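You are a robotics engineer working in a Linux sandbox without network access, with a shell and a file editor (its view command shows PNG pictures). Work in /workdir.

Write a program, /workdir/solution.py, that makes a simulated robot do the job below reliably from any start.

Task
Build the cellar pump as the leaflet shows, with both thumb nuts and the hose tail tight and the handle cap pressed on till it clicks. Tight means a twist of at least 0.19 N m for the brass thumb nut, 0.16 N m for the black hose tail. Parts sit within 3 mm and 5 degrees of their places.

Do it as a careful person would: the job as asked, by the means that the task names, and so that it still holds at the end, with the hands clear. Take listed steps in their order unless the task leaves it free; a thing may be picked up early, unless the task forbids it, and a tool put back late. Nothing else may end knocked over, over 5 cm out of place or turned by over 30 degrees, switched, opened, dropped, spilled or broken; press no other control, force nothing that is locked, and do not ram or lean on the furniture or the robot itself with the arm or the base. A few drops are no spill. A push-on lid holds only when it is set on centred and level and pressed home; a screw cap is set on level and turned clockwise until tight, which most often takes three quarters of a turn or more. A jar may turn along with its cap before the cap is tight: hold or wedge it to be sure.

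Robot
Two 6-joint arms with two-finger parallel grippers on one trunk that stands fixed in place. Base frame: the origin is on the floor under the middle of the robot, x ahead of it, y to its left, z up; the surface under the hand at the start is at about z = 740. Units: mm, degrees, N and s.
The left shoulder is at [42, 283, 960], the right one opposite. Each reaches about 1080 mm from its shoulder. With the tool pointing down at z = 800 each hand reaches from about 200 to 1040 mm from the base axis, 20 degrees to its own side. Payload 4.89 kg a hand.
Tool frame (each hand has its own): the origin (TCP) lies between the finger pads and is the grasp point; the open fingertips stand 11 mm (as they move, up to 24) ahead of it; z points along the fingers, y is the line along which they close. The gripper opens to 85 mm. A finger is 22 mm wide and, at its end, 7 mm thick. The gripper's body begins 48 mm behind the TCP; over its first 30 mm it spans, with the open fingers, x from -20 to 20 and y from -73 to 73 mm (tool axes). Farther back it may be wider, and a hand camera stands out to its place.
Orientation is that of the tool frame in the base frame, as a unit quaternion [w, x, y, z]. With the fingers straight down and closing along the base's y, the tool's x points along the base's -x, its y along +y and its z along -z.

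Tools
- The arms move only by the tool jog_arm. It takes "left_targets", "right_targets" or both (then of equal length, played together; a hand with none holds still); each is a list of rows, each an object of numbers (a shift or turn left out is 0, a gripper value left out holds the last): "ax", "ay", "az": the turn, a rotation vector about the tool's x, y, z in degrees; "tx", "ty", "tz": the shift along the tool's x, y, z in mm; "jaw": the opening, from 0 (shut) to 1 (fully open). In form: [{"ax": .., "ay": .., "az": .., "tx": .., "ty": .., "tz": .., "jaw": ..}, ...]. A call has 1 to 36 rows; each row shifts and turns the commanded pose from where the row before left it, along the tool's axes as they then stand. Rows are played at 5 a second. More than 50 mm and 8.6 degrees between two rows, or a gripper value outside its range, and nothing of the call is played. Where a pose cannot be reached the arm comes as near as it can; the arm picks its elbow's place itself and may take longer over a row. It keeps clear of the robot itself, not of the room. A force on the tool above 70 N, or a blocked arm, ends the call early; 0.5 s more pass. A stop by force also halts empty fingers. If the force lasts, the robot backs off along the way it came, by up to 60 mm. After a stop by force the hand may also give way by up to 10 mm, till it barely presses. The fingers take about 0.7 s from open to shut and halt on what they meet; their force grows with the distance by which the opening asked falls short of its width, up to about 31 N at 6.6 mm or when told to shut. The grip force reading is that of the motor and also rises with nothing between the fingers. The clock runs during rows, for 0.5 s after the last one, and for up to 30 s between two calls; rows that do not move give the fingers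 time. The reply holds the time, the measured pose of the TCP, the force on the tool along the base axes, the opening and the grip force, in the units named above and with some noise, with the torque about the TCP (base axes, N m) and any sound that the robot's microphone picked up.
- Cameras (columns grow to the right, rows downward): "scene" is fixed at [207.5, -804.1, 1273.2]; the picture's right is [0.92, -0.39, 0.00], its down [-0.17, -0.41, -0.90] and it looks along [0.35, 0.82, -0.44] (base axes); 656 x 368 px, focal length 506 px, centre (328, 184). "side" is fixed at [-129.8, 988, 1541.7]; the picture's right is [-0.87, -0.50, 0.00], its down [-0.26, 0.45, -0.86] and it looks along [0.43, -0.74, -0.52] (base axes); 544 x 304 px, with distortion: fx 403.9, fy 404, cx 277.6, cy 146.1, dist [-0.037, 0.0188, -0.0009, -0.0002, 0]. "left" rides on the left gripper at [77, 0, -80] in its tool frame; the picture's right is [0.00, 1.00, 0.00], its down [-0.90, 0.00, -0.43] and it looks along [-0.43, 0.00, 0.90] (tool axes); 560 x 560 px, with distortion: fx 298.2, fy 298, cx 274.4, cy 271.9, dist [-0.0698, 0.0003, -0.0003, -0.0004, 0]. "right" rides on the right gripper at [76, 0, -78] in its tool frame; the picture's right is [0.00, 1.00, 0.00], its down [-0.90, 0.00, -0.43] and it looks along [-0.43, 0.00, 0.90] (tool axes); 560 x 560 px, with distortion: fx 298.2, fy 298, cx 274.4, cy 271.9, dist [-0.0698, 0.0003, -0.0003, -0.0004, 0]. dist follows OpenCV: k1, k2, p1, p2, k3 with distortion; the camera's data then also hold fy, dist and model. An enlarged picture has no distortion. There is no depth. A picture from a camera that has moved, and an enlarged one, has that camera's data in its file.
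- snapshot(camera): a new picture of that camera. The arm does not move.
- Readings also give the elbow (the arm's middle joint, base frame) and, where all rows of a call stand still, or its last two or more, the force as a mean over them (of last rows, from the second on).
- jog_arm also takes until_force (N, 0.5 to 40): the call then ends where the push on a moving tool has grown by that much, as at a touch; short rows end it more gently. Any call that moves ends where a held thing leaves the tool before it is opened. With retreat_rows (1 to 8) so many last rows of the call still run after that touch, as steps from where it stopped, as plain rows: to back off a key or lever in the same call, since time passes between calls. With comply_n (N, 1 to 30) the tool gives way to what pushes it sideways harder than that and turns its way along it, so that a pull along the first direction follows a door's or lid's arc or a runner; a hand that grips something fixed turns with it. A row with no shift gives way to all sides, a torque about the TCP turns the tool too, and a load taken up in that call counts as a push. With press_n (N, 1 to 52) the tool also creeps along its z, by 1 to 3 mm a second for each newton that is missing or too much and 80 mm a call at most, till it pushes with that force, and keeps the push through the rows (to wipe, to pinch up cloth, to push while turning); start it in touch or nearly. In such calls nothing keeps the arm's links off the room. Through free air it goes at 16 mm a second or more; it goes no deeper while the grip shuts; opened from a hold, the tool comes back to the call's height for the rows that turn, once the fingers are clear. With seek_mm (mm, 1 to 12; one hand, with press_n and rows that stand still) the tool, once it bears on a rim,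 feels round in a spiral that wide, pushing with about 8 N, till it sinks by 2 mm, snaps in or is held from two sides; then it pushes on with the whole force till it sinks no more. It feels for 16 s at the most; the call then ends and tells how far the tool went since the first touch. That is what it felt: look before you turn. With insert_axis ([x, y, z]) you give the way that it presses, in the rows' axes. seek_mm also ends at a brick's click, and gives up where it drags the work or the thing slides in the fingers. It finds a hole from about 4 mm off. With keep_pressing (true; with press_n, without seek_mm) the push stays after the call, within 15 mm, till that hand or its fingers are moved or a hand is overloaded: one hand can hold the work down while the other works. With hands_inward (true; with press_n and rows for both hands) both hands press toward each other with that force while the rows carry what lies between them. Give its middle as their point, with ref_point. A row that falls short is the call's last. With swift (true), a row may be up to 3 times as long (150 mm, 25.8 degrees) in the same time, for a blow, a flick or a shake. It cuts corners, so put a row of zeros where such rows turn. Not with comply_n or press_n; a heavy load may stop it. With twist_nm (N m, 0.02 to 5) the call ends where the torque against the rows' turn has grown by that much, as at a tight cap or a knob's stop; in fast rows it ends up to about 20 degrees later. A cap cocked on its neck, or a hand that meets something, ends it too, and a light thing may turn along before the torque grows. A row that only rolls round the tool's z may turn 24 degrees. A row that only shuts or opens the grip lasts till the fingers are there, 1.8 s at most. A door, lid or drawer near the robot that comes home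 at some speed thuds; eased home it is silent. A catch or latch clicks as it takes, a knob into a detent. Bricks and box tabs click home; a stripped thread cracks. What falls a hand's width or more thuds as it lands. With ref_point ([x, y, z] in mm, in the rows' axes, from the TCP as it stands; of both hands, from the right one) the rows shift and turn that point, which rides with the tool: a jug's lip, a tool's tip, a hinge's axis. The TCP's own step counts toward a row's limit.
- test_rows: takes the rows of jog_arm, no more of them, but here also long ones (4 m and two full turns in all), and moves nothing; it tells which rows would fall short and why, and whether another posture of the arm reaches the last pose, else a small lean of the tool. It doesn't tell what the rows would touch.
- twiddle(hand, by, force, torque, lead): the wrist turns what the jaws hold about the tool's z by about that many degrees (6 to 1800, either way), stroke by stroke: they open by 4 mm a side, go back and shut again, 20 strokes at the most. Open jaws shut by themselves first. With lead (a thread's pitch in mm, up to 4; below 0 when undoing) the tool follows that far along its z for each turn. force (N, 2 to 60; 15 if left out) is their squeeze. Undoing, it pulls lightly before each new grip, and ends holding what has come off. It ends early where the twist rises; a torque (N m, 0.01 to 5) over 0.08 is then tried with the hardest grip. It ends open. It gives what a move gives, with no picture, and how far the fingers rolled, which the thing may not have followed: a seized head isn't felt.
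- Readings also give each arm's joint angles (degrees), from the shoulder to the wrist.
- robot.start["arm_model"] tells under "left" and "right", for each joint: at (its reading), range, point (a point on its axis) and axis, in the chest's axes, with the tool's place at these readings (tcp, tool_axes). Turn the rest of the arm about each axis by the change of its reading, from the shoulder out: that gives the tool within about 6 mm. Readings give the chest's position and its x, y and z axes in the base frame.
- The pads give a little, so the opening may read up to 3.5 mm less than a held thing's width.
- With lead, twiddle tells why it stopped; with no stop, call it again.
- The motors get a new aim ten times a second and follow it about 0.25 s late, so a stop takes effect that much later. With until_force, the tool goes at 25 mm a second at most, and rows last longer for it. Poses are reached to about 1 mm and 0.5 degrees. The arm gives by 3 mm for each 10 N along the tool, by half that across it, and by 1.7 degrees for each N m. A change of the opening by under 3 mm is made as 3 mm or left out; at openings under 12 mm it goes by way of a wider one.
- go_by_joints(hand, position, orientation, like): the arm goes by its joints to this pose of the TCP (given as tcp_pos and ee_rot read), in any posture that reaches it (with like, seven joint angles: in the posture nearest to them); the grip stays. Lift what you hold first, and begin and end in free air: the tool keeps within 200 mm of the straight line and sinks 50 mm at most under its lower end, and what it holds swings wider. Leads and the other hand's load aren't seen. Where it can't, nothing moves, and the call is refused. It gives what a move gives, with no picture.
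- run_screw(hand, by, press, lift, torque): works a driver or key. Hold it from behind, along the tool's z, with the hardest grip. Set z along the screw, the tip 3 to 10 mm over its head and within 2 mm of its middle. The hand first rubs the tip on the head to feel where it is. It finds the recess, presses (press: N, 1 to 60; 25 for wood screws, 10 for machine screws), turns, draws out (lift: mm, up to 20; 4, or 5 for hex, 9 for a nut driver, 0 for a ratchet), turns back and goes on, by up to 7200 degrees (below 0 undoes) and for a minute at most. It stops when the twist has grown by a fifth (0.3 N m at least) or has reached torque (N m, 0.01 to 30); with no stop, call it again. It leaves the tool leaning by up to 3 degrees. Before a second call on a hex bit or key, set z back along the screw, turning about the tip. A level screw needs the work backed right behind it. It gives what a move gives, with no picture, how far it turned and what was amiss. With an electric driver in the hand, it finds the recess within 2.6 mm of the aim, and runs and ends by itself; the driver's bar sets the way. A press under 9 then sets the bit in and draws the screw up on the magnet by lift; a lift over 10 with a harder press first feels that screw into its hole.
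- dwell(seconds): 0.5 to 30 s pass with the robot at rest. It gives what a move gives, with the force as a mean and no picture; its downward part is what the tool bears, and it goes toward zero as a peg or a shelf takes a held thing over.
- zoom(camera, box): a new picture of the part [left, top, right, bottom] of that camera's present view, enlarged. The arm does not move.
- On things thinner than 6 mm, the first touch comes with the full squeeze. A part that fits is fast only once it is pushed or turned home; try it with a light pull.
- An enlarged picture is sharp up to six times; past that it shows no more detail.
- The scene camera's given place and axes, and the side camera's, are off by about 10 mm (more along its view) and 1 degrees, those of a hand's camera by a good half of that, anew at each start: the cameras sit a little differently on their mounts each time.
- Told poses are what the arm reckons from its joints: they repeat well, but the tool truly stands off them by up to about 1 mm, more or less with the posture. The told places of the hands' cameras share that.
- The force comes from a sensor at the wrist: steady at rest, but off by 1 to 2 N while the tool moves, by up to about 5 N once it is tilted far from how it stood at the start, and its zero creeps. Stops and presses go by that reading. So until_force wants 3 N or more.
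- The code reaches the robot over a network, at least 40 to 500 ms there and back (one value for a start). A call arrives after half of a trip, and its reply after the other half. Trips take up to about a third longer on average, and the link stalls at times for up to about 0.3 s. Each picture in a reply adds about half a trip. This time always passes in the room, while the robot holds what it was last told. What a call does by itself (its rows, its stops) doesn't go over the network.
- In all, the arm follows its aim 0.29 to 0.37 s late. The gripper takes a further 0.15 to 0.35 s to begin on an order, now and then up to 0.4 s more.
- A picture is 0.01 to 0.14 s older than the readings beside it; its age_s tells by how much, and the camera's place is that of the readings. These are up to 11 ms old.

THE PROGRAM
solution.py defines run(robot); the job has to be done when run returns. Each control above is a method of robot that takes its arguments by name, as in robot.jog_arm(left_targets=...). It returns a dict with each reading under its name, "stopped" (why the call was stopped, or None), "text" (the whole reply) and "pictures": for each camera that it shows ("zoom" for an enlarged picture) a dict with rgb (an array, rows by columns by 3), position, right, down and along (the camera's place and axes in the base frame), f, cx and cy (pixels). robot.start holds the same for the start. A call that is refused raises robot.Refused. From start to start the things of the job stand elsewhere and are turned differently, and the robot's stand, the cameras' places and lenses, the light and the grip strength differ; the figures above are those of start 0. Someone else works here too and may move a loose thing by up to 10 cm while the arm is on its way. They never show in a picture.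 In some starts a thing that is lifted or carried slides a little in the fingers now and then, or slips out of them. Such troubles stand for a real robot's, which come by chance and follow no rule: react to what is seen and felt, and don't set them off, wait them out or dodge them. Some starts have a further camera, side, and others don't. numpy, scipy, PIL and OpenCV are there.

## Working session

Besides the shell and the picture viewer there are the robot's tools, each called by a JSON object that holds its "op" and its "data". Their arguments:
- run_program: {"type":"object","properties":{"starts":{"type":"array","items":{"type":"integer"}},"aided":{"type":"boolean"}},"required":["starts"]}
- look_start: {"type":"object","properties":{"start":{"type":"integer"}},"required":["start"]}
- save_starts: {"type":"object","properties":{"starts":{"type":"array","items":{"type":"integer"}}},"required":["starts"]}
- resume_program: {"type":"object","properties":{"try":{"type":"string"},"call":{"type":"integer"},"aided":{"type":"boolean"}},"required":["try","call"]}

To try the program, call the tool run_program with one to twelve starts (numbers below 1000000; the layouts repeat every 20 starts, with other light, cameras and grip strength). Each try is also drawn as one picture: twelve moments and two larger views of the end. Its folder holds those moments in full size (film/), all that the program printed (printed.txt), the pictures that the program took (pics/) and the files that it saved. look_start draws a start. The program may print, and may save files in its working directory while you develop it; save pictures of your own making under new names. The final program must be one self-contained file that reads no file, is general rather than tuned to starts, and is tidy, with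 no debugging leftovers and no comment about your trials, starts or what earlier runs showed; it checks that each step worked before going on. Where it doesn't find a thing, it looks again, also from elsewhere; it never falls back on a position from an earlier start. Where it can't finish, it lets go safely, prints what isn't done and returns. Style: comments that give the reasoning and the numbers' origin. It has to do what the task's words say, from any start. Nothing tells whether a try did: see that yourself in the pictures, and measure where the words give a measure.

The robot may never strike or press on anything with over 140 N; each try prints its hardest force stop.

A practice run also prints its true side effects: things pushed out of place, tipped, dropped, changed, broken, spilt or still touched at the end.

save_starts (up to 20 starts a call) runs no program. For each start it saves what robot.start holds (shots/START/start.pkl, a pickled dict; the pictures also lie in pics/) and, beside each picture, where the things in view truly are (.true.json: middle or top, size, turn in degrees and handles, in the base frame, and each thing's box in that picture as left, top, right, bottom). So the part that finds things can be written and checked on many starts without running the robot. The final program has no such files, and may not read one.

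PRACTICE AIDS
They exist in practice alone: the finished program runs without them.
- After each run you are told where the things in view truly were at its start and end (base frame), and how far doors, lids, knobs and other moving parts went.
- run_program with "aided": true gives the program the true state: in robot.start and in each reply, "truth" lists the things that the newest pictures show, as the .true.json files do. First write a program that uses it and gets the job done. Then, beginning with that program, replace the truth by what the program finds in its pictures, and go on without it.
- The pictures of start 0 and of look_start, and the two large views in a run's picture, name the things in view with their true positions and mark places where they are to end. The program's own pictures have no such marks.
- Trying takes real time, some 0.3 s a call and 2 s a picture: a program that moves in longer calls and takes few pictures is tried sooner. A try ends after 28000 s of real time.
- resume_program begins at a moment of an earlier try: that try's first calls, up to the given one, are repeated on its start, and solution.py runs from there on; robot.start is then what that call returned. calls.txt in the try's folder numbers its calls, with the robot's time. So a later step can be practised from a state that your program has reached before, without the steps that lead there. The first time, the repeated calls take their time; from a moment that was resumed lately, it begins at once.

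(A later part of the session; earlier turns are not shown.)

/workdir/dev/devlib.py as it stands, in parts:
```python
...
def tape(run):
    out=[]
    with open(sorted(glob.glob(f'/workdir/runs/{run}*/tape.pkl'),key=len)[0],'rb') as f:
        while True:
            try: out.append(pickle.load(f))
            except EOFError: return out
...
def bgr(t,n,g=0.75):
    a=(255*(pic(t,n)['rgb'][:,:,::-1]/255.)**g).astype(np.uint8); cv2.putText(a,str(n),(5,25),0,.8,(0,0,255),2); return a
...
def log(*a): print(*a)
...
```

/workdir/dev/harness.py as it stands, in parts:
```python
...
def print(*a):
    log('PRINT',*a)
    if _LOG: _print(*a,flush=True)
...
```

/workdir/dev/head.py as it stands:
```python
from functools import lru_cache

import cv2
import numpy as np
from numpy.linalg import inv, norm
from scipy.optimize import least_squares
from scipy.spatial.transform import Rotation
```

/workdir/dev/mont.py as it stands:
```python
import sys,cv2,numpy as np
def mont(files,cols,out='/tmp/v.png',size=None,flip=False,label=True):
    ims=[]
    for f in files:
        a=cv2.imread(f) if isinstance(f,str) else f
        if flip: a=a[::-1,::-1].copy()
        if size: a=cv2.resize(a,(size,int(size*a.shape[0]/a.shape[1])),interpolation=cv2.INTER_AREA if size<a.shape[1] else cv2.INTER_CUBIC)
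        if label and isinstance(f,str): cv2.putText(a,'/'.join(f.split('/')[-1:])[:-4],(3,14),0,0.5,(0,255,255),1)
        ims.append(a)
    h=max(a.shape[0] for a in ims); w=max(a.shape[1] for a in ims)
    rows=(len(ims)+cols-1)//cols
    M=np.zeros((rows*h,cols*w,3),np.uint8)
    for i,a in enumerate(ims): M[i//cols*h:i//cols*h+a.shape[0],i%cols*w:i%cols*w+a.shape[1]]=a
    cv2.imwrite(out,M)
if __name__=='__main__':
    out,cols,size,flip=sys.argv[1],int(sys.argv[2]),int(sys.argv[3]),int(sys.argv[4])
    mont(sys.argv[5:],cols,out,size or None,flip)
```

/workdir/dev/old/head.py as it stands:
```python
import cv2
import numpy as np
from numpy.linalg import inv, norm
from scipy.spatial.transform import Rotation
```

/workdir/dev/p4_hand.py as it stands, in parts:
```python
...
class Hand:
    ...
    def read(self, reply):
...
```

```bash
cd /workdir/runs; ls 016_start0 | head -20; cut -c1-210 016_start0/log.txt | head -150
```

```text
calls.txt
film
film.png
log.txt
pics
printed.txt
solution.py
tape.pkl
#0 0s cap [560.0, 5.0, 791.0]
#5 2s   foot [568.41   7.62 739.5 ] [-0.5  -0.02 90.27] 0.58 [np.float64(0.0), np.float64(88.69426495557187)]
#5 2s   foot [559.1   11.59 760.62] [ 0.14 -0.82 89.3 ] 0.58 [np.float64(0.0), np.float64(62.73323464414401)]
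#5 2s   foot [558.81  -2.9  755.33] [-1.36 -1.1  62.76] 0.09 [np.float64(0.0), np.float64(14.170244577664457)]
#5 2s   foot [558.66  14.84 768.95] [-1.18  0.39 62.54] 0.25 [np.float64(0.0), np.float64(0.0)]
#5 2s   foot [568.4    7.56 739.58] [-0.52 -0.02 90.27] 0.57 [np.float64(0.0), np.float64(88.66217287143783)]
#5 2s   foot [576.2    0.05 747.99] [ 1.59 -1.19 74.44] 0.16 [np.float64(0.0), np.float64(0.0)]
#5 2s   foot [567.52   3.49 748.56] [  1.75  -1.36 121.67] 0.25 [np.float64(0.0), np.float64(0.0)]
#5 2s   foot [558.82  10.72 757.56] [ 1.93 -1.95 94.55] 0.35 [np.float64(0.0), np.float64(63.56093200968062)]
#5 2s   foot [541.2    1.08 743.32] [ -0.01  -0.65 114.28] 0.13 [np.float64(22.70847518316653), np.float64(0.0)]
#5 2s   foot [534.34   0.19 751.09] [  1.03  -1.31 111.29] 0.15 [np.float64(0.0), np.float64(0.0)]
#8 13s calibrate right [568.57   8.48 740.15] [  0.09  -0.25 -89.85] 0.76
#10 16s calibrate right [573.86   8.44 744.01] [  0.26  -0.7  -89.97] 0.64
#12 18s calibrate right [568.23  13.93 742.73] [ -0.03  -0.63 -90.04] 0.69
#14 22s calibrate right [565.21  -2.29 739.96] [ -0.18  -0.15 -89.87] 0.74
#16 26s calibrate right [558.37  14.2  739.25] [  0.33   0.05 -89.84] 0.74
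#18 29s calibrate right [567.98   8.79 739.17] [  0.17  -0.34 -89.85] 0.76
#18 29s   correction [ -4.17  -0.85 -14.79   0.28   0.02   0.27] foot [559.67   5.05 752.41] [  0.03  -0.04 -90.1 ] cost 19.87
#21 40s   touch [559.7   5.6 809.6] [ 0.1 -0.2  0.8]
#21 40s   correction [ -4.23  -1.27 -13.93   0.28   0.02   0.28] foot [559.69   5.09 751.39] [  0.03  -0.04 -90.1 ] cost 21.45
#25 48s calibrate left [560.63   9.31 759.23] [  0.41  -0.12 -90.49] 0.75
#27 50s calibrate left [557.23   8.9  756.77] [  0.75  -0.15 -90.32] 0.66
#29 53s calibrate left [559.88  12.16 756.62] [  0.81   0.01 -90.29] 0.65
#31 56s calibrate left [563.19   6.12 758.55] [ -0.11  -0.44 -90.49] 0.72
#33 60s calibrate left [556.36   6.29 758.59] [  0.29   0.48 -90.5 ] 0.76
#35 64s calibrate left [559.86   8.91 758.48] [  0.41  -0.17 -90.5 ] 0.74
#35 64s   correction [-2.62 -1.18  6.96  0.44 -0.05 -0.38] foot [559.84   5.39 751.83] [ -0.     0.06 -90.17] cost 15.65
#38 74s   touch [560.    5.2 809.6] [ 0.3 -0.4  2. ]
#38 74s   correction [-2.61 -1.37  7.33  0.44 -0.05 -0.38] foot [559.86   5.37 751.39] [ -0.     0.06 -90.17] cost 15.95
#44 80s     measure casing [-284.06   63.01   -1.26] [0.22 0.14] -114.34 [0.67]
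#44 80s     measure casing [-284.07   63.01   -1.27] [0.22 0.14] -114.34 [0.67]
#44 80s     measure casing [-284.11   63.13   -1.74] [0.34 0.18] 65.63 [0.58 0.54]
#44 80s     measure casing [-284.11   63.13   -1.75] [0.34 0.18] 65.63 [0.58 0.54]
#44 80s     measure casing [-289.2    69.4    -9.18] [10.35 11.14] -21.92 [0.34]
#44 80s     measure casing [-289.28   69.73   -9.98] [10.67 11.16] -21.92 [0.34]
#44 80s     measure casing [-284.11   63.29   -2.03] [0.56 0.19] 159.29 [0.4]
#44 80s     measure casing [-284.12   63.31   -2.11] [0.58 0.2 ] 159.29 [0.4]
#44 80s     measure casing [-284.19   63.35   -2.49] [0.39 0.31] -178.41 [0.35]
#44 80s     measure casing [-284.19   63.37   -2.56] [0.4  0.31] -178.41 [0.35]
#44 80s   find casing 0.67 [-284.01   62.93   20.73]
#44 80s     measure motor [298.38 175.44   1.55] [0.14 0.03] 81.63 [0.54]
#44 80s     measure motor [298.37 175.41   1.62] [0.15 0.04] 81.64 [0.54]
#44 80s     measure motor [298.19 174.73   1.66] [-0.31  0.17] 60.92 [0.44]
#44 80s     measure motor [298.18 174.69   1.78] [-0.28  0.17] 60.95 [0.44]
#44 80s     measure motor [298.27 174.68   2.2 ] [-0.03  0.05] 102.27 [0.42]
#44 80s     measure motor [298.28 174.7    2.1 ] [-0.09  0.05] 102.24 [0.42]
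#44 80s     measure motor [298.33 174.89   3.1 ] [ 0.56 -0.09] 153.74 [0.38]
#44 80s     measure motor [298.27 174.67   3.65] [ 0.72 -0.1 ] 153.75 [0.39]
#44 80s     measure motor [298.35 175.14   1.71] [-0.    0.02] 20.81 [0.37]
#44 80s     measure motor [298.34 175.11   1.85] [0.04 0.02] 20.83 [0.37]
#44 80s   find motor 0.54 [298.4  175.3   45.62]
#44 80s     measure handle cap [115.13 134.29  -0.87] [-0.53 -0.63] -1.87 [0.56 0.56]
#44 80s     measure handle cap [115.13 134.29  -0.86] [-0.52 -0.63] -1.92 [0.56 0.56]
#44 80s     measure handle cap [115.13 134.28  -0.87] [-0.57 -0.62] -1.54 [0.56 0.56]
#44 80s     measure handle cap [115.13 134.29  -0.86] [-0.52 -0.64] -1.92 [0.56 0.56]
#44 80s     measure handle cap [115.14 134.28  -0.88] [-0.59 -0.63] 177.79 [0.55 0.56]
#44 80s     measure handle cap [115.12 134.27  -0.84] [-0.55 -0.65] 178.07 [0.55 0.56]
#44 80s     measure handle cap [115.23 134.29  -0.56] [-0.23 -1.35] 51.32 [0.49 0.44]
#44 80s     measure handle cap [115.23 134.28  -0.55] [-0.24 -1.39] 50.37 [0.49 0.45]
#44 80s     measure handle cap [115.27 134.45  -0.42] [ 0.46 -1.47] 101.73 [0.48 0.47]
#44 80s     measure handle cap [115.3  134.45  -0.44] [ 0.46 -1.53] 101.3 [0.48 0.46]
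#44 80s   find handle cap 0.56 [114.88 134.47  20.06]
#44 80s     measure impeller [160.39  19.41  -1.14] [ 0.   -0.44] 2.4 [0.58 0.5 ]
#44 80s     measure impeller [160.4   19.41  -1.15] [-0.03 -0.47] 0.92 [0.57 0.5 ]
#44 80s     measure impeller [141.18  20.85   3.68] [-5.93  1.82] 0.34 [0.08 0.11]
#44 80s     measure impeller [141.05  21.44   4.35] [-4.4   0.38] 0.57 [0.07 0.11]
#44 80s     measure impeller [175.35  22.49  10.5 ] [ 2.31 -1.27] 0.09 [0.11 0.15 0.2 ]
#44 80s     measure impeller [175.41  22.52  10.56] [ 2.36 -1.48] -0.05 [0.11 0.15 0.2 ]
#44 80s     measure impeller [161.02  19.08  -1.07] [-5.27 -5.69] 4.03 [0.43 0.33]
#44 80s     measure impeller [160.41  19.4   -1.15] [-0.05 -0.49] -0.25 [0.57 0.49]
#44 80s     measure impeller [116.91 -10.7    0.56] [-15.81  -1.35] -0.19 [0.04 0.12]
#44 80s     measure impeller [115.04 -10.02   0.07] [-14.94   0.97] 0.93 [0.04 0.07]
#44 80s   find impeller 0.57 [160.23  19.42  20.35]
#44 80s     measure hose tail [299.46 -42.84  25.35] [95.97 38.81] 113.08 [0.46]
#44 80s     measure hose tail [299.47 -42.83  25.14] [95.9  38.95] 93.07 [0.47]
#44 80s     measure hose tail [299.63 -42.11  21.81] [77.54 26.97] -95.43 [0.26]
#44 80s     measure hose tail [299.63 -42.1   21.82] [77.6  26.98] -96.78 [0.26]
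#44 80s     measure hose tail [127.55  12.68  24.31] [-17.79  90.74] 166.34 [0.11 0.28]
#44 80s     measure hose tail [127.59  12.9   24.27] [-17.33  92.81] -165.95 [0.13 0.25]
#44 80s     measure hose tail [-39.97 199.72  17.02] [-59.56  -0.7 ] 90.53 [0.39 0.42]
#44 80s     measure hose tail [-40.41 200.09  16.42] [-59.62  -0.7 ] 90.21 [0.38 0.41]
#44 80s     measure hose tail [-48.69 244.54  34.81] [110.72  14.34] 91.59 [0.25 0.24]
#44 80s     measure hose tail [-48.67 244.49  35.  ] [110.84  13.91] 90.68 [0.25 0.25]
#44 80s   find hose tail 0.47 [310.27 -69.4   18.25]
#44 80s     measure sealing ring [-150.02  132.12    7.85] [-1.29  0.21] 4.46 [0.69 0.75]
#44 80s     measure sealing ring [-150.02  132.13    7.83] [-1.39  0.23] -4.63 [0.7  0.75]
#44 80s     measure sealing ring [-150.02  132.12    7.81] [-1.34  0.25] -5.62 [0.7  0.76]
#44 80s     measure sealing ring [-150.02  132.13    7.83] [-1.38  0.24] -4.88 [0.7  0.75]
#44 80s     measure sealing ring [-161.19  175.84    7.29] [-16.96   7.59] -2.39 [0.14 0.12]
#44 80s     measure sealing ring [-160.19  174.33   10.12] [-17.51   7.92] -1.94 [0.14 0.12]
#44 80s     measure sealing ring [-187.2   180.42   -4.71] [-9.26  6.26] 0.13 [0.11 0.1  0.09]
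#44 80s     measure sealing ring [-186.43  181.85   -6.45] [-10.51   3.98] -0.58 [0.11 0.1  0.1 ]
#44 80s     measure sealing ring [-139.07  177.36    5.02] [-16.8    2.69] -0.49 [0.13 0.12]
#44 80s     measure sealing ring [-140.16  178.71    2.5 ] [-16.51   3.97] -1.2 [0.13 0.13]
#44 80s     measure sealing ring [-149.5   134.99   15.57] [ 31.31 170.47] 179.67 [0.33 0.44]
#44 80s     measure sealing ring [-149.44  135.01   15.5 ] [ 34.32 170.17] -179.86 [0.34 0.45]
#44 80s   find sealing ring 0.75 [-150.    132.23   11.83]
#44 80s     measure strainer ring [-181.92  -91.32    1.02] [-4.17 -0.8 ] 0.17 [0.72]
#44 80s     measure strainer ring [-182.16  -90.4     0.58] [-1.16  0.12] -1.08 [0.73]
#44 80s     measure strainer ring [-148.11  132.51   -0.69] [ 3.58 -6.13] -0.02 [0.32 0.3 ]
#44 80s     measure strainer ring [-148.14  134.62   -0.28] [ 8.22 -6.05] 2.86 [0.32 0.31]
#44 80s     measure strainer ring [113.15 136.91   8.68] [27.14 24.32] 5.8 [0.42]
#44 80s     measure strainer ring [116.49 137.41  13.63] [35.52 18.03] 6.25 [0.43]
#44 80s     measure strainer ring [-42.45 219.85  -4.63] [-26.19   1.56] 0.54 [0.18 0.25]
#44 80s     measure strainer ring [-43.22 220.67  -5.71] [-25.9    3.04] -1.26 [0.19 0.24]
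#44 80s   find strainer ring 0.73 [-182.14  -90.2    10.48]
#44 80s     measure thumb nut [218.71  49.48 -11.11] [13.79  2.76] 0.33 [0.87 0.92]
#44 80s     measure thumb nut [218.51  50.38 -14.67] [13.88  2.82] 0.35 [0.88 0.93]
#44 80s     measure thumb nut [ -0.86 100.67  -1.13] [-2.64 -0.94] -0.07 [0.72 0.61]
#44 80s     measure thumb nut [ -0.86 100.65  -1.14] [-2.81 -0.93] 0.21 [0.72 0.61]
#44 80s     measure thumb nut [108.74 277.58 -12.2 ] [32.32  8.95] 12.38 [0.5  0.07]
#44 80s     measure thumb nut [108.71 277.69 -10.52] [36.49 11.59] 6.78 [0.48]
#44 80s     measure thumb nut [219.33  46.64   0.21] [-158.01  -50.27] -179.2 [0.53 0.55 0.12]
#44 80s     measure thumb nut [219.33  46.65   0.22] [-157.91  -51.02] -179.3 [0.53 0.56 0.12]
#44 80s   find thumb nut 0.93 [218.9   48.46  -6.91]
#44 80s     measure thumb nut [218.71  49.48 -11.11] [13.79  2.76] 0.33 [0.87 0.92]
#44 80s     measure thumb nut [218.51  50.38 -14.67] [13.88  2.82] 0.35 [0.88 0.93]
#44 80s     measure thumb nut [ -0.86 100.67  -1.13] [-2.64 -0.94] -0.07 [0.72 0.61]
#44 80s     measure thumb nut [ -0.86 100.65  -1.14] [-2.81 -0.93] 0.21 [0.72 0.61]
#44 80s     measure thumb nut [108.74 277.58 -12.2 ] [32.32  8.95] 12.38 [0.5  0.07]
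#44 80s     measure thumb nut [108.71 277.69 -10.52] [36.49 11.59] 6.78 [0.48]
#44 80s   find thumb nut 0.93 [218.9   48.46  -6.91]
#44 80s     measure valve poppet [ 227.78 -164.69  -26.34] [-2.46  0.7 ] -0.01 [0.44 0.49]
#44 80s     measure valve poppet [ 227.62 -165.83  -32.41] [-2.57  0.59] 0.01 [0.44 0.5 ]
#44 80s     measure valve poppet [ 226.57 -164.04    6.57] [-101.71  138.12] 176.56 [0.43 0.46]
#44 80s     measure valve poppet [ 226.03 -164.59    2.08] [-62.74 158.49] 178.89 [0.42 0.48]
#44 80s     measure valve poppet [ 233.89 -153.44    6.16] [  57.85 -100.54] 30.96 [0.11 0.15]
#44 80s     measure valve poppet [ 234.   -152.74   10.58] [  57.4  -101.65] 29.91 [0.13 0.16]
#44 80s     measure valve poppet [ 211.5  -170.85   -2.19] [-41.26  76.49] 33.39 [0.1  0.14]
#44 80s     measure valve poppet [ 211.12 -170.59   -1.23] [-41.25  80.05] 126.04 [0.1  0.15]
#44 80s     measure valve poppet [ 236.48 -155.94    6.94] [  18.91 -120.03] 2.88 [0.12 0.14]
#44 80s     measure valve poppet [ 235.38 -153.81    4.79] [  46.13 -111.23] 2.07 [0.12 0.14]
#44 80s     measure valve poppet [ 227.92 -163.57   -7.57] [169.24 -19.2 ] 179.4 [0.48 0.59]
#44 80s     measure valve poppet [ 228.06 -163.94   -9.54] [166.81 -33.38] -175.56 [0.51 0.56]
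#44 80s   find valve poppet 0.56 [ 227.57 -166.38  -23.82]
#44 80s   grip left [470.5  187.75 776.43   0.12   1.16  -0.18] merit 15.29 of 72
#47 116s     measure strainer ring [-181.25  -87.15   -5.46] [11.95 -1.14] -1.33 [0.3]
#47 116s     measure strainer ring [-181.48  -89.16    0.06] [ 8.22 -0.34] -0.82 [0.43]
#47 116s     measure strainer ring [-181.26  -87.13   -5.49] [11.95 -1.16] -1.22 [0.3]
#47 116s     measure strainer ring [-181.48  -89.16    0.07] [ 8.22 -0.37] -1.01 [0.43]
#47 116s   find strainer ring 0.43 [-181.54  -90.58    9.87]
#47 116s   grip left [467.45 187.3  777.64  -0.39  -8.22  -0.19] merit 11.41 of 72
#49 119s     measure strainer ring [-181.42  -89.36   -1.24] [ 0.06 -0.04] -1.04 [0.74]
#49 119s     measure strainer ring [-181.42  -89.37   -1.23] [ 0.06 -0.05] 0.16 [0.74]
#49 119s     measure strainer ring [-181.42  -89.36   -1.24] [ 0.05 -0.04] -0.6 [0.74]
#49 119s     measure strainer ring [-181.42  -89.37   -1.23] [ 0.06 -0.05] 0.17 [0.74]
#49 119s   find strainer ring 0.74 [-181.42  -89.38    8.67]
#49 119s   grip left [471.01 187.08 776.62  -0.05  -0.06  -0.19] merit 13.29 of 72
#51 122s     measure strainer ring [-181.95  -86.01   -8.97] [13.52  0.97] 0.13 [0.33]
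#51 122s     measure strainer ring [-181.56  -87.11   -5.24] [12.34 -0.34] -2.55 [0.3]
```

```bash
cd /workdir/dev; cat > lg.sh <<'E'
#!/bin/bash
# lg.sh RUN [from [to]] [m] : the log without the many fits of the searches
awk -v a=${2:-0} -v b=${3:-99999} -v m=${4:-0} '{n=substr($1,2)+0} n<a||n>b{next} /   foot \[/{next} /    measure/{k++; buf=buf $0 "\n"; last=$0; next} /  find /{k=0;buf=""} {if(k>0){ if(k<=4||m) printf "%s",buf; else print last " (+" k-1 ")"}; k=0; buf=""; print}' /workdir/runs/$1*/log.txt | sed 's/np.float64//g; s/  */ /g' | cut -c1-220
E
chmod +x lg.sh; ./lg.sh 016_start0 47 | head -40; cat > /tmp/a.py <<'E'
exec(open('/workdir/dev/devlib.py').read())
t=tape('016_start0')
mont([bgr(t,n) for n in (47,49,51)],3,size=500)
for n in (46,48,50): print(t[n][2]['left_tcp_pos'],t[n][2]['left_finger_gap'],t[n+1][1])
E
python3 /tmp/a.py
```

```text
#47 116s find strainer ring 0.43 [-181.54 -90.58 9.87]
#47 116s grip left [467.45 187.3 777.64 -0.39 -8.22 -0.19] merit 11.41 of 72
#49 119s find strainer ring 0.74 [-181.42 -89.38 8.67]
#49 119s grip left [471.01 187.08 776.62 -0.05 -0.06 -0.19] merit 13.29 of 72
#51 122s find strainer ring 0.3 [-181.62 -89.22 4.43]
#51 122s PRINT With the strainer ring: the strainer ring is not where it was.
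#57 128s find strainer ring 0.51 [-181.89 -90.02 10.46]
#57 128s find thumb nut 0.94 [219.15 48.19 -5.18]
#60 150s find strainer ring 0.82 [-181.52 -89.84 8.78]
#62 153s find strainer ring 0.83 [-181.67 -89.71 8.9 ]
#64 156s find strainer ring 0.82 [-181.66 -89.75 8.86]
#66 158s find strainer ring 0.82 [-181.66 -89.71 8.88]
#66 158s PRINT With the strainer ring: no grip on the strainer ring was found.
#72 165s find strainer ring 0.51 [-181.81 -90.07 10.56]
#72 165s find thumb nut 0.94 [219.04 48.3 -5.78]
#75 187s find strainer ring 0.83 [-181.8 -89.85 9.07]
#77 190s find strainer ring 0.82 [-181.65 -89.85 8.78]
#79 193s find strainer ring 0.82 [-181.7 -89.65 8.97]
#81 196s find strainer ring 0.83 [-181.82 -89.71 8.9 ]
#81 196s PRINT With the strainer ring: no grip on the strainer ring was found.
#82 200s PRINT Stopped, as the strainer ring failed 3 times. Not done: strainer ring, casing, shaft, impeller, sealing ring, motor, thumb nut, thumb nut, valve poppet, hose tail, handle cap
#83 202s PRINT sim 202 cpu 90 calls 83
[471.1, 188.9, 874.1] 73.9 {'camera': 'left', 'box': [193, 175, 359, 341]}
[453.5, 187.9, 876.6] 73.9 {'camera': 'left', 'box': [197, 172, 361, 335]}
[471.1, 187.4, 874.4] 73.9 {'camera': 'left', 'box': [196, 174, 361, 338]}
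```

View /tmp/v.png

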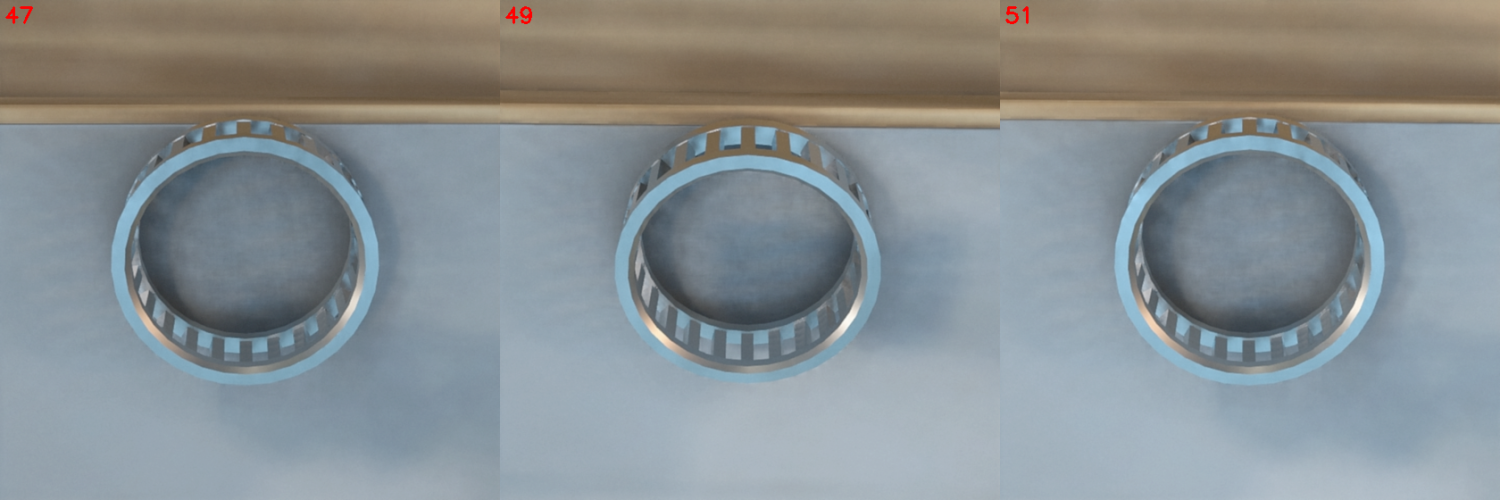

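```bash
cd /workdir/dev; ./lg.sh 016_start10 18 | grep -v calibrate | head -150
```

```text
#18 30s correction [ 1.03 9.62 4.8 -0.01 0.14 -0.29] foot [610.18 5.03 753.4 ] [ 0.12 -0.03 -89.81] cost 8.83
#21 41s touch [610.1 5. 810.1] [-0.3 0.4 1.3]
#21 41s correction [ 0.95 8.96 6.1 -0.01 0.14 -0.29] foot [610.23 5.08 751.9 ] [ 0.12 -0.03 -89.81] cost 12.67
#35 66s correction [ 3.43 1.47 -5.42 0.09 -0.52 -0.13] foot [609.72 5.4 751.9 ] [ 0.1 0.06 -89.94] cost 12.83
#38 78s touch [609.9 5. 809.1] [-0.3 0. 0.6]
#38 78s correction [ 3.48 1.04 -4.56 0.09 -0.52 -0.13] foot [609.76 5.37 750.9 ] [ 0.1 0.06 -89.94] cost 14.57
#44 84s find casing 0.66 [-304.87 20.27 20.65]
#44 84s find motor 0.45 [318.67 112.45 43.52]
#44 84s find handle cap 0.57 [ 72.52 107.26 21.04]
#44 84s find impeller 0.59 [172.85 5.17 20.88]
#44 84s find hose tail 0.24 [ 91.18 258.8 12.67]
#44 84s find sealing ring 0.76 [-157.91 135.99 5.24]
#44 84s find strainer ring 0.62 [-156.93 -124.43 4.19]
#44 84s find thumb nut 0.64 [-88.16 109.02 8.65]
#44 84s find thumb nut 0.6 [-59.53 175.4 8.47]
#44 84s find valve poppet 0.26 [368.95 -42.76 2.98]
#44 84s grip left [629.68 310.25 772.18 0.27 -1.17 7.48] merit 12.42 of 12
#47 121s find casing 0.77 [-304.81 20.06 21.62]
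#49 129s measure casing [-304.75 20.26 -0.69] [0.02 0.02] 145.39 [0.66]
#49 129s measure casing [-304.78 20.15 -0.58] [-0.01 -0.03] 145.34 [0.76 0.65]
#50 132s closed 72.0 [-0.6 -0.1 0.9]
#52 138s survey left [-0.18 -0.06 -0.41] [-0.27 0.25 0.18] 0.43
#52 138s measure casing [ 0.2 -0.13 92.33] [ 0.52 -0.23] -0.01 [0.62]
#52 138s off [ 0.13 0.2 -62.33] 0.56 grasp [ 1.15 0.29 23.39] [-0.01 -0. -1. ]
#57 151s lowered True [-0.44 0.22 -0.28] -0.28 [ 0.3 -0.6 0.4] [ 0.07 -0.05 -0.03]
#59 154s survey left [ 0.3 -0.67 -0.94] [-0.26 -0.22 0.14] 0.51
#59 154s measure casing [-0.11 1.13 30.87] [4.09 0.35] -0.15 [0.72]
#61 158s survey left [ 0.24 -0.62 -1.02] [-0.27 -0.15 0.11] 0.51
#62 158s survey right [ 0.27 -0.49 0.51] [ 0.38 -0.15 0.1 ] 0.4
#62 158s measure casing [-0.02 0.9 30.53] [3.71 0.33] -0.17 [0.7 0.64]
#62 158s TRUTH {'name': 'yellow pump casing', 'centre': [586.0, 5.0, 803.0], 'yaw': -90.0, 'tilt': 4, 'foot_top_z': [777.0, 829.0]}
#62 158s #### checkpoint 0 cpu 49.87 real 247
#62 158s grip right [ 568.85 -346.87 775.87 -0.84 0.07 85.12] merit 7.79 of 78
#65 167s find valve poppet 0.39 [369.95 -43.39 -4.27]
#65 167s grip right [ 566.93 -363.07 768.6 -1.21 0.11 84.79] merit 2.82 of 14
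#67 171s find valve poppet 0.4 [369.85 -43.24 -4.02]
#69 178s measure valve poppet [356.3 -42.14 -2.64] [ 7.5 86.52] -4.58 [0.47]
#69 178s measure valve poppet [356. -42.1 -1.72] [ 7.76 89.27] -0.96 [0.39 0.47]
#71 182s closed 20.4 [ 0.1 0.2 -0.4]
#73 189s measure valve poppet [ -6.22 -119.48 175.12] [ 0.22 -44.9 ] -179.94 [0.62]
#73 189s PRINT With the valve poppet: the valve poppet cannot be handed over.
#81 205s find valve poppet 0.3 [282.29 -59.88 26.92]
#81 205s find valve poppet 0.3 [282.29 -59.88 26.92]
#84 216s find valve poppet 0.49 [279.4 -60.55 9.61]
#84 216s grip right [ 549.54 -290.69 782.69 0.22 0. -89.94] merit 20.06 of 70
#86 221s find valve poppet 0.46 [280.12 -60.27 7.72]
#88 227s measure valve poppet [294.68 -60.47 9.61] [ -0.01 -89.22] 48.76 [0.43]
#88 227s measure valve poppet [294.42 -60.36 8.37] [ -0.06 -89.04] 42.01 [0.44 0.26]
#90 231s closed 12.0 [0.3 0.3 0.3]
#92 235s measure valve poppet [ -16.93 -120.6 186.4 ] [ 1.09 -44.65] 1.38 [0.61]
#92 235s hand over [488.7 5.5 951.3 45.15 0.08 -90. ] [488.39 51.78 967.27 -44.65 -1.14 1.46] 16.97
#95 241s measure valve poppet [ -15.27 -120.66 186.48] [ 0.97 -45.34] 1.42 [0.75]
#97 244s measure valve poppet [ -14.88 -120.54 185.98] [ 0.5 -45.61] 1.43 [0.69]
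#97 244s measure valve poppet [ -14.86 -120.45 186.02] [ 0.7 -45.51] 1.43 [0.7 0.67]
#98 247s closed 9.7 [-0.4 0.6 0.2]
#104 258s survey left [-0.01 0.47 -0.73] [ 0.23 -0.09 0.2 ] 0.61
#104 258s measure valve poppet [ -0.08 -63.5 82.53] [-1.83 0.7 ] -0.72 [0.48] (+37)
#104 258s off [ -6.3 -0.09 -20.53] 1.96 grasp [-4.5 0.11 49.6 ] [-0.04 -0.01 -1. ]
#106 263s survey left [-0.14 0.36 -0.73] [ 0.22 -0.08 0.24] 0.6
#106 263s measure valve poppet [ -4.53 -87.18 76.38] [-7.77 7.14] -2.07 [0.15] (+36)
#106 263s off [ 0.32 -0.28 -26.05] 0.09 grasp [-4.3 -0.06 49.37] [-0.04 -0.01 -1. ]
#111 274s EXP lowered 6 True [-0.16 -0.15 1.24] [ 0.4 -0.2 1.5] [-0.03 -0.08 0.01]
#112 276s EXP lowered 9 False [ 1.34 -0.55 -10.76] [2.7 0.3 1.6] [-0.06 -0.17 0.01]
#113 276s survey left [ 0.18 -1.51 -0.52] [0.49 0.14 0.64] 0.31
#113 276s measure valve poppet [ 0.79 -67.64 50.71] [ 0.34 -0.63] -0.51 [0.53]
#113 276s TRUTH {'name': 'green valve poppet', 'centre': [535.0, 5.0, 824.0], 'yaw': 168.0, 'tilt': 10, 'foot_top_z': [807.0, 840.0]}
#113 276s EXP at [ 0.79 -67.64 50.71]
#115 280s survey left [-0.04 0.22 -0.64] [ 0.2 -0.06 0.25] 0.56
#115 280s measure valve poppet [ 3.1 -67.94 88.01] [ 4.22 -8.86] -0.92 [0.2]
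#117 284s survey left [-0.02 0.18 -0.66] [ 0.18 -0.06 0.25] 0.56
#118 284s survey right [-0.02 -0.66 0.74] [ 0.18 -0.14 0.17] 0.54
#118 284s measure valve poppet [ 2.46 -70.49 89.51] [ 0.91 -7.55] -0.52 [0.17 0.04]
#118 284s TRUTH {'name': 'green valve poppet', 'centre': [540.0, 5.0, 824.0], 'yaw': 169.0, 'tilt': 4, 'foot_top_z': [809.0, 840.0]}
#118 284s PRINT With the valve poppet: the valve poppet is not on its seat.
#125 294s find valve poppet 0.43 [ -0.16 -69.27 69.55]
#128 304s find valve poppet 0.77 [ -0.12 -69.55 71.95]
#128 304s grip left [538.27 5.41 852.43 -0.01 -3.76 3.19] merit 10.57 of 144
#130 308s find valve poppet 0.45 [ -0.08 -96.36 111. ]
#130 308s grip right [520.31 -0.61 888.27 25.16 46.92 158.95] merit 10.21 of 108
#133 317s find valve poppet 0.07 [ 16.74 -66.12 115.13]
#133 317s PRINT With the valve poppet: the valve poppet is not where it was.
#134 321s PRINT Stopped, as the valve poppet failed 3 times. Not done: strainer ring, shaft, impeller, sealing ring, motor, thumb nut, thumb nut, valve poppet, hose tail, handle cap
#135 325s PRINT sim 325 cpu 75 calls 135
```

```bash
cd /workdir/dev; ./lg.sh 016_start10 104 106 m | head -12; cat > /tmp/a.py <<'E'
exec(open('/workdir/dev/devlib.py').read())
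t=tape('016_start10')
mont([bgr(t,n) for n in (65,69,73,92,95,97,104,106,113,115,118,130)],4,size=450)
E
python3 /tmp/a.py
```

```text
#104 258s survey left [-0.01 0.47 -0.73] [ 0.23 -0.09 0.2 ] 0.61
#104 258s measure valve poppet [ -0.32 -67.43 89.56] [ 0.96 -0.15] -0.7 [0.41]
#104 258s measure valve poppet [ -0.12 -64.25 83.95] [-1.33 0.71] -0.75 [0.47]
#104 258s measure valve poppet [ -0.12 -64.12 83.85] [-0.99 0.74] -0.26 [0.46]
#104 258s measure valve poppet [ -0.12 -66.25 87.41] [-1.11 -0.28] -0.73 [0.42]
#104 258s measure valve poppet [ -0.35 -68.76 92.14] [ 2.42 -0.52] -0.58 [0.43]
#104 258s measure valve poppet [ -0.4 -68.49 91.85] [ 2.9 -0.25] -0.41 [0.44]
#104 258s measure valve poppet [ -0.22 -67.85 90.26] [-0.44 -0.56] -0.65 [0.39]
#104 258s measure valve poppet [ -0.1 -63.82 83.16] [-1.53 0.72] -0.64 [0.48]
#104 258s measure valve poppet [ -0.1 -63.78 83.21] [-1.24 0.74] -0.79 [0.48]
#104 258s measure valve poppet [ -0.09 -63.92 83.21] [-1.86 0.69] -0.31 [0.48]
#104 258s measure valve poppet [ -0.07 -63.46 82.48] [-1.81 0.7 ] -0.35 [0.48]
```

View /tmp/v.png

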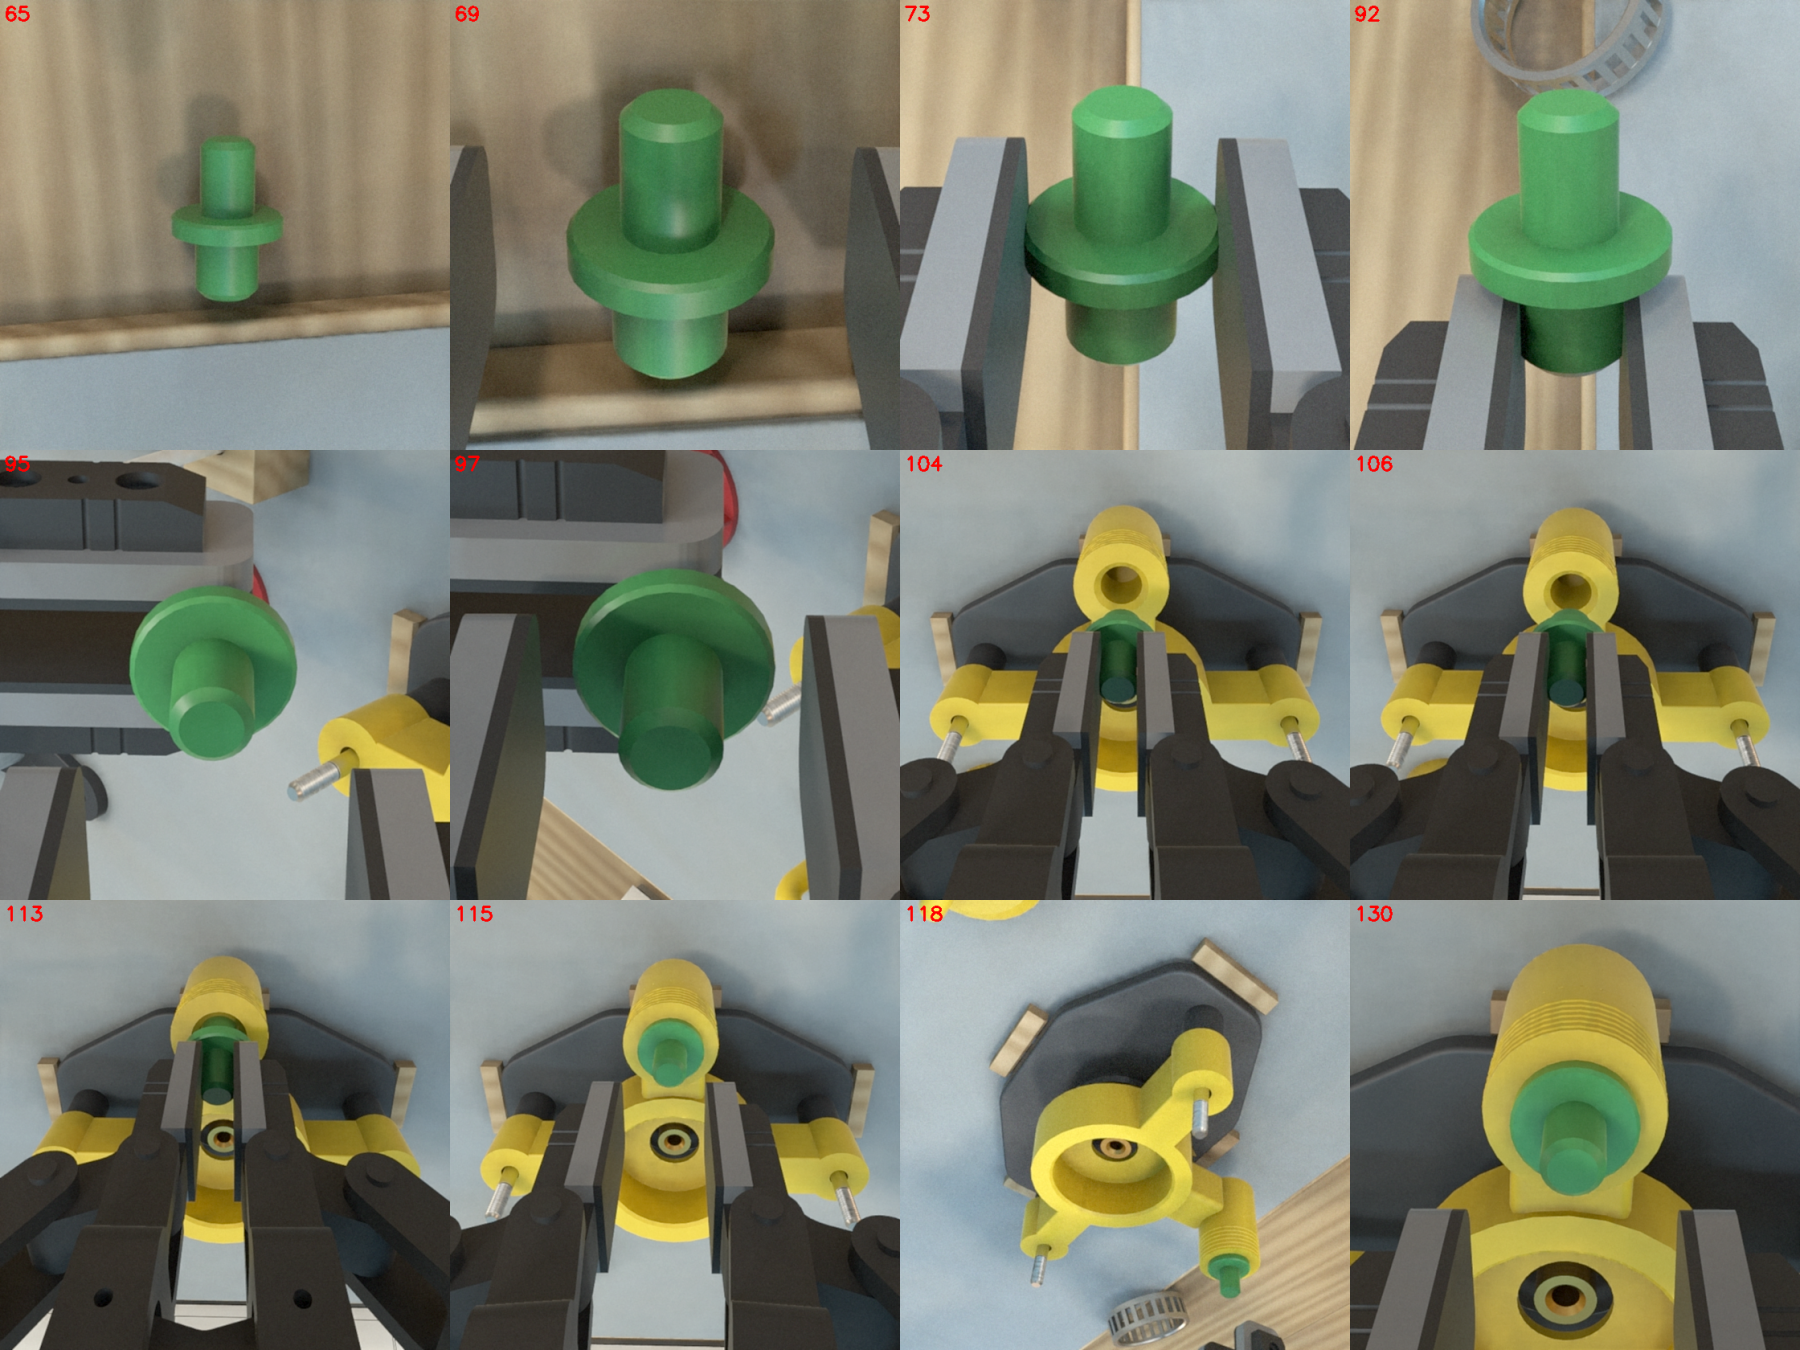

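```bash
cd /workdir/dev; ./lg.sh 016_start19 18 | grep -v calibrate | head -110
```

```text
#18 25s correction [ 5.14 -2.95 -10.05 0.19 0.62 -0.15] foot [709.33 4.65 752.68] [ -0.15 -0.06 -89.88] cost 14.42
#21 36s touch [708.4 5. 809.5] [-0.2 -0.2 0.9]
#21 36s correction [ 5.08 -3.55 -8.86 0.19 0.62 -0.16] foot [709.37 4.69 751.3 ] [ -0.15 -0.06 -89.88] cost 17.48
#35 58s correction [-1.88 3.07 6.3 -0.61 -0.07 -0.58] foot [710.2 5.88 751.78] [ -0.03 0.05 -90.03] cost 13.28
#38 68s touch [709.9 5.6 809.7] [-0.1 -0.9 1.5]
#38 68s correction [-1.87 2.94 6.55 -0.61 -0.07 -0.58] foot [710.2 5.87 751.49] [ -0.03 0.05 -90.03] cost 13.39
#44 73s find casing 0.68 [-342.82 34.34 21.97]
#44 73s find motor 0.47 [316.4 75.04 43.55]
#44 73s find handle cap 0.63 [123.47 117.12 19.21]
#44 73s find impeller 0.64 [160.96 19. 19.51]
#44 73s find hose tail 0.27 [153.45 265.41 17.24]
#44 73s find sealing ring 0.75 [-149.89 131.92 11.13]
#44 73s find strainer ring 0.67 [-172.71 -113.64 7.27]
#44 73s find thumb nut 0.7 [196.47 112.85 6.16]
#44 73s find thumb nut 0.68 [ 0.5 91.77 5.85]
#44 73s find valve poppet 0.47 [ 199.72 -169.99 -21.21]
#44 73s grip left [744.73 348.35 772.14 -13.48 0.04 3.71] merit 15.58 of 12
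#47 109s find casing 0.73 [-342.27 34.31 23.35]
#49 116s measure casing [-336.96 34.84 2.08] [ -0.06 -13.68] -38.96 [0.64]
#49 116s measure casing [-337.03 34.51 2.28] [ 0.03 -13.75] -39.02 [0.63 0.54]
#50 119s closed 72.0 [ 0.1 0. -0.8]
#51 120s ~ jog_arm stopped in row 5 (left hand): the held thing left the tool; the commanded pose is now the measured one
#51 120s PRINT With the casing: an arm was stopped: stopped in row 5 (left hand): the held thing left the tool; the commanded pose is now the measured one.
#57 126s find casing 0.68 [-336.28 39.07 19.68]
#57 126s grip left [749.45 342.12 773.81 0.22 -0.11 6.57] merit 10.86 of 12
#60 143s find casing 0.75 [-336.17 38.92 21.02]
#62 150s measure casing [-336.36 38.99 -0.97] [-0.07 0.01] -35.38 [0.66]
#62 150s measure casing [-336.28 38.91 -0.93] [-0.1 0.13] -35.35 [0.75 0.65]
#63 153s closed 72.0 [-0.4 -0.7 0.3]
#65 157s survey left [ 0.26 -0.33 -0.28] [ 0.06 -0.26 -0.06] 0.49
#65 157s measure casing [-1.31 1.07 91.78] [2.59 2.45] 1.79 [0.63]
#65 157s off [ -1.07 -1.31 -61.78] 3.97 grasp [-0.59 0.33 25.22] [ 0.06 -0. -1. ]
#67 159s survey left [ 0.38 -0.28 -0.01] [ 0.02 -0.32 -0.09] 0.47
#67 159s measure casing [ 0.35 0.24 91.54] [0.03 0.22] -0.02 [0.62]
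#67 159s off [ -0.24 0.35 -61.54] 0.22 grasp [-0.64 -0.01 24.89] [ 0.06 -0. -1. ]
#69 167s lowered True [-0.29 -0.6 -0.86] -0.86 [0.3 0.3 0.9] [ 0.06 -0.11 0.05]
#71 170s survey left [ 0.54 -0.46 -0.32] [-0.24 -0.33 -0.1 ] 0.64
#71 170s measure casing [-0.13 1.05 29.87] [4.06 0.33] 0.07 [0.78]
#73 174s survey left [ 0.58 -0.45 -0.31] [-0.24 -0.3 -0.09] 0.63
#74 174s survey right [ 0.81 -1.3 -0.4 ] [ 0.25 -0.22 0.17] 0.48
#74 174s measure casing [ 0.02 0.82 30.3 ] [3.63 0.19] 0.06 [0.71 0.69]
#74 174s TRUTH {'name': 'yellow pump casing', 'centre': [686.0, 5.0, 803.0], 'yaw': -90.0, 'tilt': 4, 'foot_top_z': [777.0, 829.0]}
#74 174s #### checkpoint 0 cpu 63.47 real 286
#77 182s find valve poppet 0.7 [ 201.27 -164.89 2.22]
#77 182s grip right [ 545.07 -195.22 781.36 -0.18 -0.27 0.11] merit 16.86 of 72
#79 185s find valve poppet 0.57 [ 200.95 -164.76 1.42]
#81 191s measure valve poppet [ 201.2 -164.6 -13.08] [ 0.14 -0.05] 0.12 [0.65]
#81 191s measure valve poppet [ 201.03 -164.82 -12.8 ] [0.17 0.17] 0.14 [0.52 0.61]
#82 193s closed 9.9 [-0.8 0.1 0.7]
#84 198s survey right [ 1. -0.43 -0.99] [ 0.26 -0.15 0.07] 0.63
#84 198s measure valve poppet [ 2.95 -81.55 74.4 ] [-12.98 -2.76] 0.0 [0.18] (+36)
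#84 198s off [ -3.66 -1.2 -26.75] 0.88 grasp [-1.04 -0.07 41.85] [ 0.01 -0. -1. ]
#86 201s survey right [ 1.11 -0.7 -0.93] [ 0.26 -0.13 0.08] 0.63
#86 201s measure valve poppet [ 5.7 -84.31 72.91] [ -9.99 -12.48] 1.98 [0.15] (+36)
#86 201s off [ -0.56 0.31 -25.53] 0.37 grasp [-1.05 -0.16 42.22] [ 0.02 -0. -1. ]
#88 208s EXP lowered 6 True [ 0.66 0.24 -3.97] [0.5 0.9 2.7] [-0.08 -0.19 0.01]
#89 210s EXP lowered 9 True [-0.04 0.04 -4.57] [-0.5 0. 1.9] [-0.05 -0.08 0.03]
#90 210s survey right [ 0.96 -0.39 -1.15] [ 0.39 -0.08 0.15] 0.59
#90 210s measure valve poppet [ 4.4 -76.9 46.78] [-1.96 -7.72] -0.02 [0.17] (+36)
#90 210s TRUTH {'name': 'green valve poppet', 'centre': [639.0, 5.0, 825.0], 'yaw': 64.0, 'tilt': 3, 'foot_top_z': [809.0, 840.0]}
#90 210s EXP at [ 0.11 -69.84 57.42]
#92 214s survey right [ 0.93 -0.49 -0.98] [ 0.28 -0.13 0.11] 0.59
#92 214s measure valve poppet [ 1.79 -68.79 92.06] [ 0.41 -6.59] -0.42 [0.22]
#94 218s survey right [ 0.83 -0.57 -0.96] [ 0.27 -0.14 0.13] 0.59
#95 218s survey left [ 0.91 -0.77 -0.52] [-0.03 -0.15 -0.07] 0.54
#95 218s measure valve poppet [ 1.58 -68.74 93.6 ] [ 3.69 -6.56] -0.61 [0.22 0.12]
#95 218s TRUTH {'name': 'green valve poppet', 'centre': [640.0, 5.0, 824.0], 'yaw': 65.0, 'tilt': 4, 'foot_top_z': [809.0, 840.0]}
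#95 218s PRINT With the valve poppet: the valve poppet is not on its seat.
#102 227s find valve poppet 0.13 [ -9.92 -70.04 93.72]
#102 227s find valve poppet 0.04 [-20.33 -63.01 16.64]
#107 234s find valve poppet 0.44 [ 0.21 -70.99 67.89]
#110 242s find valve poppet 0.73 [ 1.46 -71.3 72.64]
#110 242s grip right [637.2 4.55 851.73 -0.21 -3.52 -6.86] merit 12.1 of 144
#112 246s find valve poppet 0.41 [ -2.81 -97.78 109.07]
#112 246s grip right [616.59 2.06 887.35 32.72 38.05 147.77] merit 10.63 of 108
#114 252s find valve poppet 0.07 [ -8.03 -99.92 116.78]
#114 252s PRINT With the valve poppet: the valve poppet is not where it was.
#120 259s find valve poppet 0.4 [-12.2 -70.16 88.74]
#123 268s find valve poppet 0.72 [ 0.28 -70.58 71.51]
#123 268s grip right [637.68 5.69 852.58 -0.12 -3.78 -4.2 ] merit 10.56 of 144
#126 275s find valve poppet 0.39 [ -1.57 -97.17 107.65]
#126 275s grip right [617.17 0.56 885.86 34.43 37.21 145.46] merit 10.66 of 108
#128 281s find valve poppet 0.07 [ -6.23 -104.04 111.95]
#128 281s PRINT With the valve poppet: the valve poppet is not where it was.
#129 284s PRINT Stopped, as the valve poppet failed 3 times. Not done: strainer ring, shaft, impeller, sealing ring, motor, thumb nut, thumb nut, valve poppet, hose tail, handle cap
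#130 288s PRINT sim 288 cpu 92 calls 130
```

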